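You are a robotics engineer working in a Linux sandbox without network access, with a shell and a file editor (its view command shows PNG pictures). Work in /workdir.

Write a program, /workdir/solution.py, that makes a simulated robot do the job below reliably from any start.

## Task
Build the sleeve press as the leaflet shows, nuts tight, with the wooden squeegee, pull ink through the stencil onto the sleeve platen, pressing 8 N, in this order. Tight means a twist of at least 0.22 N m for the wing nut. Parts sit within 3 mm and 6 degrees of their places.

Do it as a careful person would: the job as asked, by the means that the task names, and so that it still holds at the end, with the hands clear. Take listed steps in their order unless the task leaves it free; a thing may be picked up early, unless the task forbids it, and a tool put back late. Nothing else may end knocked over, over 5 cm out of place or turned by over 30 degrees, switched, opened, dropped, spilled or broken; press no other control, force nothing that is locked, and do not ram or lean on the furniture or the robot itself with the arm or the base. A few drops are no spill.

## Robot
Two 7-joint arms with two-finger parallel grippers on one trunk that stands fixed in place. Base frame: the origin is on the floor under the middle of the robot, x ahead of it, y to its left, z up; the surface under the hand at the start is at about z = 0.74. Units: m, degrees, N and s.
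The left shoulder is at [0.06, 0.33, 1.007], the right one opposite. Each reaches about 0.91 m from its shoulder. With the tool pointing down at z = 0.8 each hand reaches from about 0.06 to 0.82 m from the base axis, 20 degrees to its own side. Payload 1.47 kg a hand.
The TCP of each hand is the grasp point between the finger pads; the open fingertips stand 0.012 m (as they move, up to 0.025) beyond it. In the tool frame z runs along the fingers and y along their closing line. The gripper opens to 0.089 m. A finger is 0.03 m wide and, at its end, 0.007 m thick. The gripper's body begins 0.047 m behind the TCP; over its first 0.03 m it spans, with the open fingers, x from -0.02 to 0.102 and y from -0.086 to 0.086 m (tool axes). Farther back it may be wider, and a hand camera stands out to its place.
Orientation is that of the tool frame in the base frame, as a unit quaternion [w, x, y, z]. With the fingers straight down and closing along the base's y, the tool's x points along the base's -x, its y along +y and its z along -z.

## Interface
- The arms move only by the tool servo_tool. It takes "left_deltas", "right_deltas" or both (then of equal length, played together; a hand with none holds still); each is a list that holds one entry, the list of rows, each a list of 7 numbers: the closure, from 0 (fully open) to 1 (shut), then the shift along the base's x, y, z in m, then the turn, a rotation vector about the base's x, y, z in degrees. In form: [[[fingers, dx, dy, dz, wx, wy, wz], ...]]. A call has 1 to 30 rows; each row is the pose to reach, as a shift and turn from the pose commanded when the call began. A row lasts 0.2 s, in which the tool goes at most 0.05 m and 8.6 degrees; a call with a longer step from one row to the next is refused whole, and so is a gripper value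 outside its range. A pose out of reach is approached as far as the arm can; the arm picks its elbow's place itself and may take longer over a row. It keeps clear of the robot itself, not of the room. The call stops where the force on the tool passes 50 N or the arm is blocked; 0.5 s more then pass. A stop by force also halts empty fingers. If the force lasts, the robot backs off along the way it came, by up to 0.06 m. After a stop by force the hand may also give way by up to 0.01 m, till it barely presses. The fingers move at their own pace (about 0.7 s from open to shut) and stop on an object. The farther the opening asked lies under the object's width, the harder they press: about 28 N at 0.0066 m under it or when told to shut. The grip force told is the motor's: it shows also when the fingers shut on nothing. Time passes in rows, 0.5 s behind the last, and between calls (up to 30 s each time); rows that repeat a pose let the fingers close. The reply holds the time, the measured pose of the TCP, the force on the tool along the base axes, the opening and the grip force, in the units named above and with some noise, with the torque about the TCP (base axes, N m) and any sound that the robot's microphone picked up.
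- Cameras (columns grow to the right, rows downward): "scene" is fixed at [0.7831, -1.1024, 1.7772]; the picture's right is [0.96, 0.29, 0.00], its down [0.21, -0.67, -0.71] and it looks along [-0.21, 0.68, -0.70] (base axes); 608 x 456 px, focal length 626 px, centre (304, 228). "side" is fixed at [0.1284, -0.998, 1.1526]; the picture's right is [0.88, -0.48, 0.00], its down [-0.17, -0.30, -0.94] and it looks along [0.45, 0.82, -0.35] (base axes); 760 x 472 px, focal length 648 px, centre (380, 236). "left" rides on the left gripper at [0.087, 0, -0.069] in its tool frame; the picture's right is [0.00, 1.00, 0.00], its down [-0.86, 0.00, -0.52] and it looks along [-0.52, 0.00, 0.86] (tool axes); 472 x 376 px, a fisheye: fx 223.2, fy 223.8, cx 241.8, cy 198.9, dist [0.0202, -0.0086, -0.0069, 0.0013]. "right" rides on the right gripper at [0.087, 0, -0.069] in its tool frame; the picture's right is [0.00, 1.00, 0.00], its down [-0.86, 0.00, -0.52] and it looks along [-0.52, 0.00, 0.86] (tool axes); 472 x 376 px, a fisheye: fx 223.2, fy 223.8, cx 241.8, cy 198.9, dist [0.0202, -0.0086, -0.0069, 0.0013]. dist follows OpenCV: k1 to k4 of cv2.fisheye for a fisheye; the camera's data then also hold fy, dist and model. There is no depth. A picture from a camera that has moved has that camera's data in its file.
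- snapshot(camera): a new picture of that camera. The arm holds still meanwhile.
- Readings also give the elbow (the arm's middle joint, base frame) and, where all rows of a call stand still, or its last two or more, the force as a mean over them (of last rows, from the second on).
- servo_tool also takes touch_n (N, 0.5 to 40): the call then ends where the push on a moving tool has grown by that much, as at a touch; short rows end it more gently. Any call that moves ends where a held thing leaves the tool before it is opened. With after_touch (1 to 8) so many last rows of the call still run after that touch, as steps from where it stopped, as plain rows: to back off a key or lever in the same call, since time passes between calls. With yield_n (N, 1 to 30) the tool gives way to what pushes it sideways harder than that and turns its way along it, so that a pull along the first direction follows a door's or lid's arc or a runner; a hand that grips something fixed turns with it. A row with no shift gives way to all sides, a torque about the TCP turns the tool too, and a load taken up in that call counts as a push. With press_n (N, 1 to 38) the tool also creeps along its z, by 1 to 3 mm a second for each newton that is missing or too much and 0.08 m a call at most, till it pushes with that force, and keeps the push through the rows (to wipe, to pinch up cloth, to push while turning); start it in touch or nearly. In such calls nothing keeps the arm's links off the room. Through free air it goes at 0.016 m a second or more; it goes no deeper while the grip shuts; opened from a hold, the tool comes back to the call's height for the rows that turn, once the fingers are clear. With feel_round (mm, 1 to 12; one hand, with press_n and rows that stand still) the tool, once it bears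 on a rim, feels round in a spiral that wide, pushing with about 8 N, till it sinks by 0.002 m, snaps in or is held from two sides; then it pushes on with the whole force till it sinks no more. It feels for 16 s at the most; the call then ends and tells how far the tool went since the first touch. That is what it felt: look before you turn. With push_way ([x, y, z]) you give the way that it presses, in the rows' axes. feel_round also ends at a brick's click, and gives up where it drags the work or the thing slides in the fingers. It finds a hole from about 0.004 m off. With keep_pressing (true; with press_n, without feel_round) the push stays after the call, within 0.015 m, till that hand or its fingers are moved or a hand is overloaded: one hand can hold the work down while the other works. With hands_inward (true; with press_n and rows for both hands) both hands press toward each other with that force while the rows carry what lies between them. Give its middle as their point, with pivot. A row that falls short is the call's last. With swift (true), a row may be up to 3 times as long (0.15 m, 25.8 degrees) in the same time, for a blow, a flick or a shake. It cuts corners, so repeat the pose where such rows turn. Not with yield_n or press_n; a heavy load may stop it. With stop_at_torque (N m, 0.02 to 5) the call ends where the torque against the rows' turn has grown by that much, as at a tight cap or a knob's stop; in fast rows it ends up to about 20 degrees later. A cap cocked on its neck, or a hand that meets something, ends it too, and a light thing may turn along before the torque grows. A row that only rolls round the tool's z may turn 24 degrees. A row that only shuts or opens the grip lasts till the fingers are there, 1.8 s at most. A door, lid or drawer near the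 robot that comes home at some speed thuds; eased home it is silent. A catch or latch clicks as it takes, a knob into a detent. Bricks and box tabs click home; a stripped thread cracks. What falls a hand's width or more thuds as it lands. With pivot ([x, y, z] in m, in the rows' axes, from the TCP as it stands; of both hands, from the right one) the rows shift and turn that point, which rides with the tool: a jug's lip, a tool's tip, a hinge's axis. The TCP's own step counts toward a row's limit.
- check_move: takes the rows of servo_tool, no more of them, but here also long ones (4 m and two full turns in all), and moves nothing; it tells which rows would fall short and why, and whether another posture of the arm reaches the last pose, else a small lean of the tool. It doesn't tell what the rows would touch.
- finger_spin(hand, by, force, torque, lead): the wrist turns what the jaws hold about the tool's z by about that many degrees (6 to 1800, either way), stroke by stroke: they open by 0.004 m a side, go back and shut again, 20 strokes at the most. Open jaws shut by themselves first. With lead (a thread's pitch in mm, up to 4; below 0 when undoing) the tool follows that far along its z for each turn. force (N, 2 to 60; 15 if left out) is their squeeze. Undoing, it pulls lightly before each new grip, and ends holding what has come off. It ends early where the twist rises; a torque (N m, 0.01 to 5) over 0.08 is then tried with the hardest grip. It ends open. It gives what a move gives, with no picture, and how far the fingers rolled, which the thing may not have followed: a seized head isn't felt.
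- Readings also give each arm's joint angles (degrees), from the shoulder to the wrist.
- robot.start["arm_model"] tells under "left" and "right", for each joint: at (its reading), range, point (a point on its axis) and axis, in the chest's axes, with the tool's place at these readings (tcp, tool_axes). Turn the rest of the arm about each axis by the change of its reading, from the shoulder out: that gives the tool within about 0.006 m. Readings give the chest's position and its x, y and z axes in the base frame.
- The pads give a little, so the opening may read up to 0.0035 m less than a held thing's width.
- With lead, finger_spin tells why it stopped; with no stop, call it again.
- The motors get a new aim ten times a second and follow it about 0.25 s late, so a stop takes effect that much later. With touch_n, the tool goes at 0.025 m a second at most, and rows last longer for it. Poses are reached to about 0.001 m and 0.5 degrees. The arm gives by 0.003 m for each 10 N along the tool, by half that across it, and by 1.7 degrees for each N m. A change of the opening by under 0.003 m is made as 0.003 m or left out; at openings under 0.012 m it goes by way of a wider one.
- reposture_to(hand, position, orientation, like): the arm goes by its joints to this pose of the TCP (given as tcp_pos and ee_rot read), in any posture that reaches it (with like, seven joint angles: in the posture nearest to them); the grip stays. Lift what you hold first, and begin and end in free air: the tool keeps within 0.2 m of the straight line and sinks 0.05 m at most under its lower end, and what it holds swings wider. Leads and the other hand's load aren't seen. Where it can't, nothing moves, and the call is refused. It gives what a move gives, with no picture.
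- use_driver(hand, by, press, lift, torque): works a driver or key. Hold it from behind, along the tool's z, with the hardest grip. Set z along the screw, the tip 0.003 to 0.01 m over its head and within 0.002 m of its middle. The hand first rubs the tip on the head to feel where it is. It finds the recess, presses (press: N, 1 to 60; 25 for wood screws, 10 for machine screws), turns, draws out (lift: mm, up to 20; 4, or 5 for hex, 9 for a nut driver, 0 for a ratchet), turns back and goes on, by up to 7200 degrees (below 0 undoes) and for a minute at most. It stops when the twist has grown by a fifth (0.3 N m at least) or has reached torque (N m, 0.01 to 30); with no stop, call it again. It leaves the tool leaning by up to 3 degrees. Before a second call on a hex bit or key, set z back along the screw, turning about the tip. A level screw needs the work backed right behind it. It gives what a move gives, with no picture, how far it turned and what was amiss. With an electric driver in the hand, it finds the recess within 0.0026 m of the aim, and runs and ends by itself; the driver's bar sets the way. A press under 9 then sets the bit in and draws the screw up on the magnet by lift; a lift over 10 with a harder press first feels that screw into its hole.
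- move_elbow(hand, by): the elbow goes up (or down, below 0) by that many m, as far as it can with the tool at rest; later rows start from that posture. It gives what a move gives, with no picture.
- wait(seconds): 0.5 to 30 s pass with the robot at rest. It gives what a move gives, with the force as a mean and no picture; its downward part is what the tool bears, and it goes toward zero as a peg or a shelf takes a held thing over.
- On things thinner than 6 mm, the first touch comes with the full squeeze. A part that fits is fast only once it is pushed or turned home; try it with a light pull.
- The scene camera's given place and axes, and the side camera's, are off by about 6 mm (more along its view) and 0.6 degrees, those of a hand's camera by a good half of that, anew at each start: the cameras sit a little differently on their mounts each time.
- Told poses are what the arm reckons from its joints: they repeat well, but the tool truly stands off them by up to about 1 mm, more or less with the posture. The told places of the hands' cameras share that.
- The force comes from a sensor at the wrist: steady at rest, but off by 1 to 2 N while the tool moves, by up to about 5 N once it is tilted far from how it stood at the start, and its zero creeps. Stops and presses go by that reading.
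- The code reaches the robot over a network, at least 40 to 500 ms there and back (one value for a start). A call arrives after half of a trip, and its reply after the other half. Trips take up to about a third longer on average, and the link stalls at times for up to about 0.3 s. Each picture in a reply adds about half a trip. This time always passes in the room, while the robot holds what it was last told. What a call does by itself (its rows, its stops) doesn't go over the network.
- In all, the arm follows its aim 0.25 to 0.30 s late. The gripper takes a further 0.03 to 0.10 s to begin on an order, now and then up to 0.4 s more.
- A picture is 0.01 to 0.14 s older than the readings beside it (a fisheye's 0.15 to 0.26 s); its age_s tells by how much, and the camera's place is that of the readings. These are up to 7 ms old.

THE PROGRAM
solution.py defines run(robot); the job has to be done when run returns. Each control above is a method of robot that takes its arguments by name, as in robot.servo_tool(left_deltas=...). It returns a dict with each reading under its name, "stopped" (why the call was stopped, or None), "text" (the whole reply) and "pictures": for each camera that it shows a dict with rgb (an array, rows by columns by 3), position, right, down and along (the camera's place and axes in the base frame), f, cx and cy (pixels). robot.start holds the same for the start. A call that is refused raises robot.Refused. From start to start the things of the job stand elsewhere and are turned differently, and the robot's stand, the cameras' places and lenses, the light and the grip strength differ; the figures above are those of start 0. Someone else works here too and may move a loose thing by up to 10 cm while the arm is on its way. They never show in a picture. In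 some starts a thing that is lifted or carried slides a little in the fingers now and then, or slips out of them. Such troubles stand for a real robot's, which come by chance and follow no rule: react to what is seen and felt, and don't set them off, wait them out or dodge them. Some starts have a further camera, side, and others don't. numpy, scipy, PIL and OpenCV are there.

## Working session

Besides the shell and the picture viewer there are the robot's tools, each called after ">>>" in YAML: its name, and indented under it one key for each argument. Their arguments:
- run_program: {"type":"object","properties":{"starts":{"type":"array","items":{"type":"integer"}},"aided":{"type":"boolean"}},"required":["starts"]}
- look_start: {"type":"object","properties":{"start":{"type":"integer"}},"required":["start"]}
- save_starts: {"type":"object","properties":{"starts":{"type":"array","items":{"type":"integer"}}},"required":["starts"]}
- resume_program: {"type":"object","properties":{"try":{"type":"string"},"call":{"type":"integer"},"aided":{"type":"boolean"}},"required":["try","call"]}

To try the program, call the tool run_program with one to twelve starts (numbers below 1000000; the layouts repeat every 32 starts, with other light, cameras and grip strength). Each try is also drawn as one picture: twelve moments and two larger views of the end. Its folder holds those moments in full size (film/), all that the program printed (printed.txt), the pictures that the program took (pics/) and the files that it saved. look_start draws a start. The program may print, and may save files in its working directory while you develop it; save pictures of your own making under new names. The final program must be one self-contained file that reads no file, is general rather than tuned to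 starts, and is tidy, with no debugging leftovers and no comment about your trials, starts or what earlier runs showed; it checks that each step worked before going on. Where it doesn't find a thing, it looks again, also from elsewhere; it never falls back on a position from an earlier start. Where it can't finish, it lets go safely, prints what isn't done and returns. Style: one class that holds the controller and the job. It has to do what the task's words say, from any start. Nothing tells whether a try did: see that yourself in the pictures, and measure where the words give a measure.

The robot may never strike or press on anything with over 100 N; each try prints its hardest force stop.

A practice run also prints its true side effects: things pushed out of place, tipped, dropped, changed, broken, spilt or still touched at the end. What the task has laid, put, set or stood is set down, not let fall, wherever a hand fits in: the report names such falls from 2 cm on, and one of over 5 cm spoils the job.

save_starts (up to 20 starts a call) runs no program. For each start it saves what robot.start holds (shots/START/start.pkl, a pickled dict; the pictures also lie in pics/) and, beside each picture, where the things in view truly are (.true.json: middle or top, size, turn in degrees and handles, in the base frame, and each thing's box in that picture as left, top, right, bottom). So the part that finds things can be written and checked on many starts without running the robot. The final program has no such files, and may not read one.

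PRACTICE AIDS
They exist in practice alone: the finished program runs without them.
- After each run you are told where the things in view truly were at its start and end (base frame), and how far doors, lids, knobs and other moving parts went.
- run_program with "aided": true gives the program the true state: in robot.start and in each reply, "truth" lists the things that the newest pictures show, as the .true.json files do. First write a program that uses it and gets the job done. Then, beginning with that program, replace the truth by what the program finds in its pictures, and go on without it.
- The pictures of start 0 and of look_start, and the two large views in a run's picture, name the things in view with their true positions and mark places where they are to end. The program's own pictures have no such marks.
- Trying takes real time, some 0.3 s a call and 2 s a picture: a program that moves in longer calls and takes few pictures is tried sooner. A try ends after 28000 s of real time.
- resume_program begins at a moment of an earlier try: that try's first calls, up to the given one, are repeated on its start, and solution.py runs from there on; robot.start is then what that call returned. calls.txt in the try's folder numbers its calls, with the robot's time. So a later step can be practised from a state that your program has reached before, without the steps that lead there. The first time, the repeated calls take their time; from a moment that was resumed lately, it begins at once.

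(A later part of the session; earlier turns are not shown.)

```bash
cd /workdir && ls && ls dev | head -100 && wc -l dev/p*.py
```

```text
__pycache__
dev
pics
runs
shots
solution.py
start0
view
X.pkl
bak_p2_030.txt
bak_p2_model_033.txt
bak_p3_028.txt
bak_p3_030.txt
bak_p3_vis_033.txt
bak_p4_028.txt
bak_p4_030.txt
bak_p4_031.txt
bak_p4_plan_033.txt
bak_p5_027.txt
bak_p5_028.txt
bak_p5_030.txt
bak_p5_031.txt
bak_p5_job_033.txt
build.sh
cal.pkl
col.py
data.py
dbg.py
e1.py
e10.py
e11.py
e12.py
e13.py
e14.py
e2.py
e3.py
e4.py
e5.py
e6.py
e7.py
e8.py
e9.py
kin.py
lg.py
lib0.py
lib1.py
lib2.py
mk.py
mock.py
mont.py
old_p5.txt
p1_geo.py
p2_model.py
p3_vis.py
p4_plan.py
p5_job.py
ref.pkl
sub.py
summ.py
summ2.py
t1.py
t10.py
t11.py
t12.py
t13.py
t14.py
t15.py
t16.py
t17.py
t18.py
t19.py
t2.py
t20.py
t21.py
t21s.py
t22.py
t23.py
t24.py
t25.py
t26.py
t27.py
t28.py
t3.py
t30.py
t31.py
t32.py
t33.py
t34.py
t4.py
t40.py
t41.py
t42.py
t43.py
t44.py
t45.py
t46.py
t47.py
t48.py
t49.py
t5.py
t50.py
t51.py
t52.py
t53.py
t54.py
t55.py
t56.py
t57.py
  111 dev/p1_geo.py
  197 dev/p2_model.py
  425 dev/p3_vis.py
  291 dev/p4_plan.py
  779 dev/p5_job.py
 1803 total
```

```bash
cd /workdir/dev && cat p1_geo.py p2_model.py
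```

```text
"""Builds the sleeve press from its loose parts and pulls one print with the squeegee.

Lengths are in mm, angles in degrees, forces in N. A pose is a 4 x 4 matrix. A part's own frame has its origin in
the middle of its underside, z up and x along its length. The press frame has its origin in the middle of the base's
top and x toward the studs.
"""
import re
from functools import lru_cache
from itertools import islice, product
from types import SimpleNamespace

import cv2
import numpy as np
from scipy.spatial import ConvexHull
from scipy.spatial.transform import Rotation

UP = np.array([0., 0., 1.])
DOWN = np.diag([-1., 1., -1.])
inv = np.linalg.inv
norm = np.linalg.norm


# ---------------------------------------------------------------- geometry

def rot(vector):
    return Rotation.from_rotvec(vector, degrees=True).as_matrix()


def rotvec(matrix):
    return Rotation.from_matrix(matrix).as_rotvec(degrees=True)


def unit(v):
    return v / np.maximum(norm(v, axis=-1, keepdims=True), 1e-12)


def wrap(angle, period=360):
    return (angle + period / 2) % period - period / 2


def angle_between(a, b):
    return np.degrees(np.arccos(np.clip(np.sum(unit(a) * unit(b), axis=-1), -1, 1)))


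def bearing(v):
    return np.degrees(np.arctan2(v[..., 1], v[..., 0]))


def frame(place=(0, 0, 0), turn=(0, 0, 0)):
    """A pose from a position and a rotation (vector or matrix)."""
    pose = np.eye(4)
    pose[:3, :3] = turn if np.ndim(turn) == 2 else rot(turn)
    pose[:3, 3] = place
    return pose


def apply(pose, points):
    return np.asarray(points) @ pose[:3, :3].T + pose[:3, 3]


def shifted(pose, by):
    return frame(pose[:3, 3] + by, pose[:3, :3])


def turned_about(pose, point, turn):
    return frame(point, turn) @ frame(-np.asarray(point)) @ pose


def swing(start, end):
    """The shortest rotation that takes one direction to another."""
    axis = np.cross(start, end)
    return rot((unit(axis) if norm(axis) > 1e-9 else np.array([1., 0, 0])) * angle_between(start, end))


def tool_turn(azimuth, lean=0.):
    """Tool orientation with the camera's side toward azimuth; a positive lean raises the camera."""
    return rot([0, 0, azimuth + 180]) @ rot([0, lean, 0]) @ DOWN


def twist_of(turn):
    """The azimuth that the camera's side has once the tool is swung to point straight down."""
    return bearing(swing(turn[:, 2], -UP) @ turn[:, 0])


def box(xs, ys, zs):
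    return np.array([[x, y, z] for x in xs for y in ys for z in zs], float)


def lattice(ranges, pitch):
    """Points all over the surface of a box."""
    axes = [np.linspace(a, b, int(abs(b - a) // pitch) + 2) for a, b in ranges]
    grid = np.stack(np.meshgrid(*axes, indexing='ij'), axis=-1)
    surface = np.ones(grid.shape[:3], bool)
    surface[1:-1, 1:-1, 1:-1] = False
    return grid[surface]


def lathe(profile, x=0., y=0., sides=32):
    """A convex solid of revolution from (radius, height) pairs."""
    angles = np.arange(sides) * 2 * np.pi / sides
    return np.array([[x + r * np.cos(a), y + r * np.sin(a), z] for r, z in profile for a in angles])


def slab(outline, thickness, side=1):
    """A convex plate in the x-z plane from (x, z) pairs, mirrored in x if side is -1."""
    return np.array([[side * x, y, z] for x, z in outline for y in (-thickness / 2, thickness / 2)], float)


def fingertip(opening):
    """How far the fingertips stand beyond the TCP."""
    return np.sqrt(51.1 ** 2 - (opening / 2 - 10) ** 2) - 25.6


# ---------------------------------------------------------------- models

def make_shape(pieces, rims=(), pitch=1.5):
    """A rigid thing made of coloured convex solids, with points along its edges for matching against pictures.

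    A rim is the mouth of a hole: (x, y, z, radius, 1 if it faces up or -1 if it faces down).
    """
    colours, solids = zip(*pieces)
    faces, edges = [], []
    for solid in solids:
        hull = ConvexHull(solid)
        faces.append(np.unique(hull.equations.round(5), axis=0))
        for i, (corners, neighbours) in enumerate(zip(hull.simplices, hull.neighbors)):
            for k, j in enumerate(neighbours):
                first, second = hull.equations[i, :3], hull.equations[j, :3]
                if j > i and first @ second < 0.9999:
                    a, b = solid[np.delete(corners, k)]
                    count = max(1, round(norm(b - a) / pitch))
                    edges += [[a + (b - a) * (n + 0.5) / count, unit(b - a), first, second] for n in range(count)]
    creases = len(edges)
    for x, y, z, radius, facing in rims:
        for a in np.linspace(0, 2 * np.pi, 20, endpoint=False):
            edges.append([[x + radius * np.cos(a), y + radius * np.sin(a), z], [-np.sin(a), np.cos(a), 0],
                          facing * UP, facing * UP])
    edge, tangent, first, second = np.array(edges).transpose(1, 0, 2)
    sharp = np.sum(first * second, axis=1) < 0.8
    sharp[creases:] = True
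    points = np.vstack(solids)
    centre = (points.min(0) + points.max(0)) / 2
    return SimpleNamespace(colours=colours, solids=solids, points=points, centre=centre, faces=faces, edge=edge,
                           radius=norm(points - centre, axis=1).max(), tangent=tangent, first=first, second=second,
                           sharp=sharp)


def hides(shape, points, eye):
    """Which of the points the shape hides from the eye; all in its own frame."""
    hidden = np.zeros(len(points), bool)
    for faces in shape.faces:
        height = points @ faces[:, :3].T + faces[:, 3]
        rate = (eye - points) @ faces[:, :3].T
        crossing = -height / np.where(abs(rate) < 1e-9, 1e-9, rate)
        hidden |= np.where(rate < 0, crossing, 0).max(1).clip(0) < np.where(rate >= 0, crossing, 1).min(1)
    return hidden


def visible_edges(shape, eye):
    """The shape's edge points that are seen from the eye, and which of them lie on an outline."""
    first = np.sum(shape.first * (eye - shape.edge), axis=1)
    second = np.sum(shape.second * (eye - shape.edge), axis=1)
    outline = first * second < 0
    index = np.flatnonzero(outline | (shape.sharp & (first > 0) & (second > 0)))
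    index = index[~hides(shape, shape.edge[index] + 0.25 * unit(shape.first[index] + shape.second[index]), eye)]
    return index, outline[index]


def holes(xs, radius, bottom=None, top=None):
    return [(x, 0, z, radius, facing) for x in xs for z, facing in ((bottom, -1), (top, 1)) if z is not None]


TABLE_LEVEL, BOARD_LEVEL, TABLE_EDGE = -30, -18, -204
STAND_DEPTH, STAND_WIDTH, STAND_HEIGHT = 194, 420, 265
POSTS = [(60, -365), (60, -421)]
STUDS = [(105, -105), (105, 105)]
PEGS = [(-110, -55), (-110, 55)]
WING = [(8, 3.5), (16, 6.5), (19, 13.5), (18, 20), (12.5, 20), (7.5, 9.5)]
HANDLE = [(-28, 25), (28, 25), (28, 71), (24, 75), (-24, 75), (-28, 71)]
CHEEK = [(9, 0), (29, 0), (29, 19), (19, 23), (9, 19)]
MESH = box((-100, 100), (-75, 75), [0.5])

BASE = make_shape([('walnut', box((-130, 130), (-140, 140), (-18, 0)))]
                  + [('metal', lathe([(4, 0), (4, 42), (3, 44)], x, y, 16)) for x, y in STUDS]
                  + [('metal', lathe([(4, 0), (4, 19), (2, 26)], x, 0, 16)) for x in (-45, 35)]
                  + [('metal', lathe([(3.75, 0), (3.75, 6), (1.5, 12)], x, y, 16)) for x, y in PEGS], pitch=4)
BOARD = make_shape([('board', box((-165, 165), (-450, 450), (TABLE_LEVEL, BOARD_LEVEL)))]
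                   + [('pine', box((40 + s * 6, 40 + s * 20), (175, 245), (BOARD_LEVEL, 1))) for s in (1, -1)]
                   + [('pine', box((x - 9, x + 9), (275, 435), (BOARD_LEVEL, -10))) for x in (-55, 125)]
                   + [('pine', lathe([(r, BOARD_LEVEL), (r, top)], x, y, 12))
                      for x, y in POSTS for r, top in ((7, -9), (3.5, 1))], pitch=20)
SHAPES = {
    'spacer': make_shape([('black', lathe([(10, 0), (10, 18)]))], holes([0], 4.5, 0, 18)),
    'rail': make_shape([('redwood', box((-125, 125), (-19, 19), (0, 12)))]
                       + [('metal', lathe([(2.5, 12), (2.5, 19), (1.5, 21)], x, 0, 8)) for x in (-20, 20)],
                       holes([-105, 105], 5, 0, 12), pitch=3),
    'washer': make_shape([('metal', lathe([(12, 0), (12, 3)]))], holes([0], 4.5, 0, 3)),
    'nut': make_shape([('metal', lathe([(8, 0), (8, 10)], sides=24))] + [('metal', slab(WING, 3, s)) for s in (1, -1)],
                      holes([0], 4, 0, 10), pitch=1.2),
    'fork': make_shape([('yellow', box((-29, 29), (-8, 8), (0, 4)))]
                       + [('yellow', slab(CHEEK, 16, s)) for s in (1, -1)], holes([-20, 20], 3.5, 0)),
    'riser': make_shape([('pine', box((-58, 58), (-18, 18), (0, 17)))], holes([-40, 40], 5, 0, 17), pitch=2.5),
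    'platen': make_shape([('black', box((-75, 75), (-28, 28), (9, 12))), ('pine', box((-75, 75), (-28, 28), (0, 9)))],
                         holes([-40, 40], 5, 0), pitch=3),
    'pad': make_shape([('blue', lathe([(15, 0), (15, 30)])),
                       ('metal', lathe([(3, 30), (3, 38), (1.2, 43)], sides=12))], holes([0], 4, 0)),
    'screen': make_shape([('metal', box((-100, 100), (s * 57, s * 75), (0, 18))) for s in (1, -1)]
                         + [('metal', box((s * 82, s * 100), (-75, 75), (0, 18))) for s in (1, -1)]
                         + [('metal', box((100, 118), (-7, 7), (9, 17)))], pitch=4),
    'squeegee': make_shape([('redwood', slab(HANDLE, 22)),
                            ('yellow', box((-30, 30), (-4, 4), (0, 25)))], pitch=2),
}

# The ways in which each part can rest: (tilt about its x, roll about its z, the turn after which it looks the same).
RESTS = {
    'spacer': [(0, 0, 0), (90, 0, 180)],
    'rail': [(0, 0, 180)],
    'washer': [(0, 0, 0)],
    'nut': [(0, 0, 180), (90, 0, 360), (92, 18, 360), (92, -18, 360), (119, 0, 360), (180, 0, 180)],
    'fork': [(0, 0, 180), (90, 0, 360), (90, 90, 360), (180, 0, 180)],
    'riser': [(0, 0, 180), (90, 0, 180)],
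    'platen': [(0, 0, 180)],
    'pad': [(0, 0, 0), (90, 0, 360)],
    'screen': [(0, 0, 360)],
    'squeegee': [(0, 0, 180), (90, 0, 360), (90, 90, 360), (180, 0, 180)],
}

# Each material's log brightness and two log tints relative to the board's, then their spreads.
COLOURS = {
    'board': ((-0.03, 0, 0), (0.16, 0.018, 0.011)),
    'table': ((-0.17, -0.27, -0.11), (0.3, 0.028, 0.022)),
    'walnut': ((-0.55, 0.02, 0.09), (0.17, 0.045, 0.016)),
    'redwood': ((-0.46, 0.16, 0.125), (0.19, 0.06, 0.025)),
    'pine': ((-0.2, 0.19, 0), (0.22, 0.04, 0.02)),
    'black': ((-0.95, -0.24, 0.03), (0.22, 0.06, 0.02)),
    'metal': ((0, -0.2, 0.02), (0.28, 0.06, 0.017)),
    'blue': ((-0.35, -0.84, -0.11), (0.3, 0.13, 0.06)),
    'yellow': ((-0.25, 0.7, -0.36), (0.32, 0.2, 0.13)),
}
LOOKALIKES = [{'metal', 'black'}, {'black', 'blue'}, {'redwood', 'pine'}, {'pine', 'yellow'}]
TINTS = np.array([[1 / 3, 1 / 3, 1 / 3], [0.55, 0.28, -0.83], [0.83, -1.38, 0.55]], np.float32)


OPEN, WRIST_HEIGHT, WRIST_OFFSET = 88.8, 247, 76
CAMERA = np.array([87., 0, -69])


def gripper_boxes(narrowest, widest):
    """Boxes in the tool frame round the fingers as they move between two openings, then round the rest of the hand."""
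    tip, half = fingertip(narrowest), widest / 2
    fingers, rest = [], []
    for s in (1, -1):
        fingers += [((-15.5, 15.5), (s * narrowest / 2, s * (half + 7)), (tip - 40, tip)),
                    ((-7.5, 7.5), (s * (half + 7), s * (half + 15)), (tip - 40, tip - 12))]
        rest += [((-15, 15), (s * half, s * (half + 24)), (tip - 60, tip - 36)),
                 ((-13, 13), (s * half, s * (half + 44)), (-95, tip - 58))]
    rest += [((-26, 26), (-53, 53), (-95, -47)), ((-39, 39), (-53, 53), (-200, -95)),
             ((-58, -34), (-19, 19), (-122, -86)), ((70, 114), (-20, 20), (-108, -62))]
    return fingers, rest


@lru_cache(maxsize=64)
def gripper_points(narrowest, widest):
    """Points on the fingers, then on the rest of the hand and wherever the wrist may be, in the tool frame."""
    fingers, rest = gripper_boxes(narrowest, widest)
    wrist = [rot([0, 0, a]) @ ([WRIST_OFFSET, 0, -WRIST_HEIGHT] + rot([0, b, 0]) @ [45, 0, 0])
             for a in range(-125, 126, 10) for b in range(0, 360, 30)]
    return np.vstack([lattice(b, 4) for b in fingers]), np.vstack([lattice(b, 12) for b in rest] + [wrist])


# ---------------------------------------------------------------- the lie of the ground

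MAP_CORNER, MAP_CELL, MAP_SIZE = np.array([-300., -640]), 2, (640, 380)


def ground_level(points):
    """The height of the table, board or base under points of the press frame."""
    x, y = abs(points[..., 0]), abs(points[..., 1])
    return np.where((x < 130) & (y < 140), 0, np.where((x < 165) & (y < 450), BOARD_LEVEL, TABLE_LEVEL))


def stand_level(stand, points, margin):
    """The height of the leaflet's stand, whose face leans back, within a margin of points of the press frame."""
    x, y, _ = np.moveaxis(apply(inv(stand), points), -1, 0)
    rise = np.clip(2 * (x + STAND_DEPTH / 2 + 8 + margin), 0, STAND_HEIGHT + margin)
    return TABLE_LEVEL + rise * (abs(y) < STAND_WIDTH / 2 + margin)


def disc(radius):
    return cv2.getStructuringElement(cv2.MORPH_ELLIPSE, (2 * round(radius / MAP_CELL) + 1,) * 2)


def height_maps(base, stand, things):
    """How high things stand over the press frame: exactly, with a narrow margin round them and with a wide one."""
    heights = np.full(MAP_SIZE, TABLE_LEVEL, np.float32)
    solids = [apply(inv(base) @ pose, solid) for shape, pose in [(BOARD, base), (BASE, base), *things]
              for solid in shape.solids + (MESH,) * (shape is SHAPES['screen'])]
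    for solid in sorted(solids, key=lambda solid: solid[:, 2].max()):
        paint(heights, (solid[:, :2] - MAP_CORNER) / MAP_CELL, round(solid[:, 2].max(), 1))
    y, x = np.indices(MAP_SIZE) * MAP_CELL + MAP_CORNER[::-1, None, None]
    with_stand = np.maximum(heights, np.float32(stand_level(stand, np.dstack([x, y, 0 * x]), 6)))
    return SimpleNamespace(base=base, back=inv(base), things=things, tops=heights, exact=with_stand,
                           narrow=cv2.dilate(with_stand, disc(2)), wide=cv2.dilate(with_stand, disc(8)))


def height_under(heights, points):
    cells = ((points[..., :2] - MAP_CORNER) / MAP_CELL).round().astype(int).clip(0, np.array(MAP_SIZE[::-1]) - 1)
    return heights[cells[..., 1], cells[..., 0]]
```

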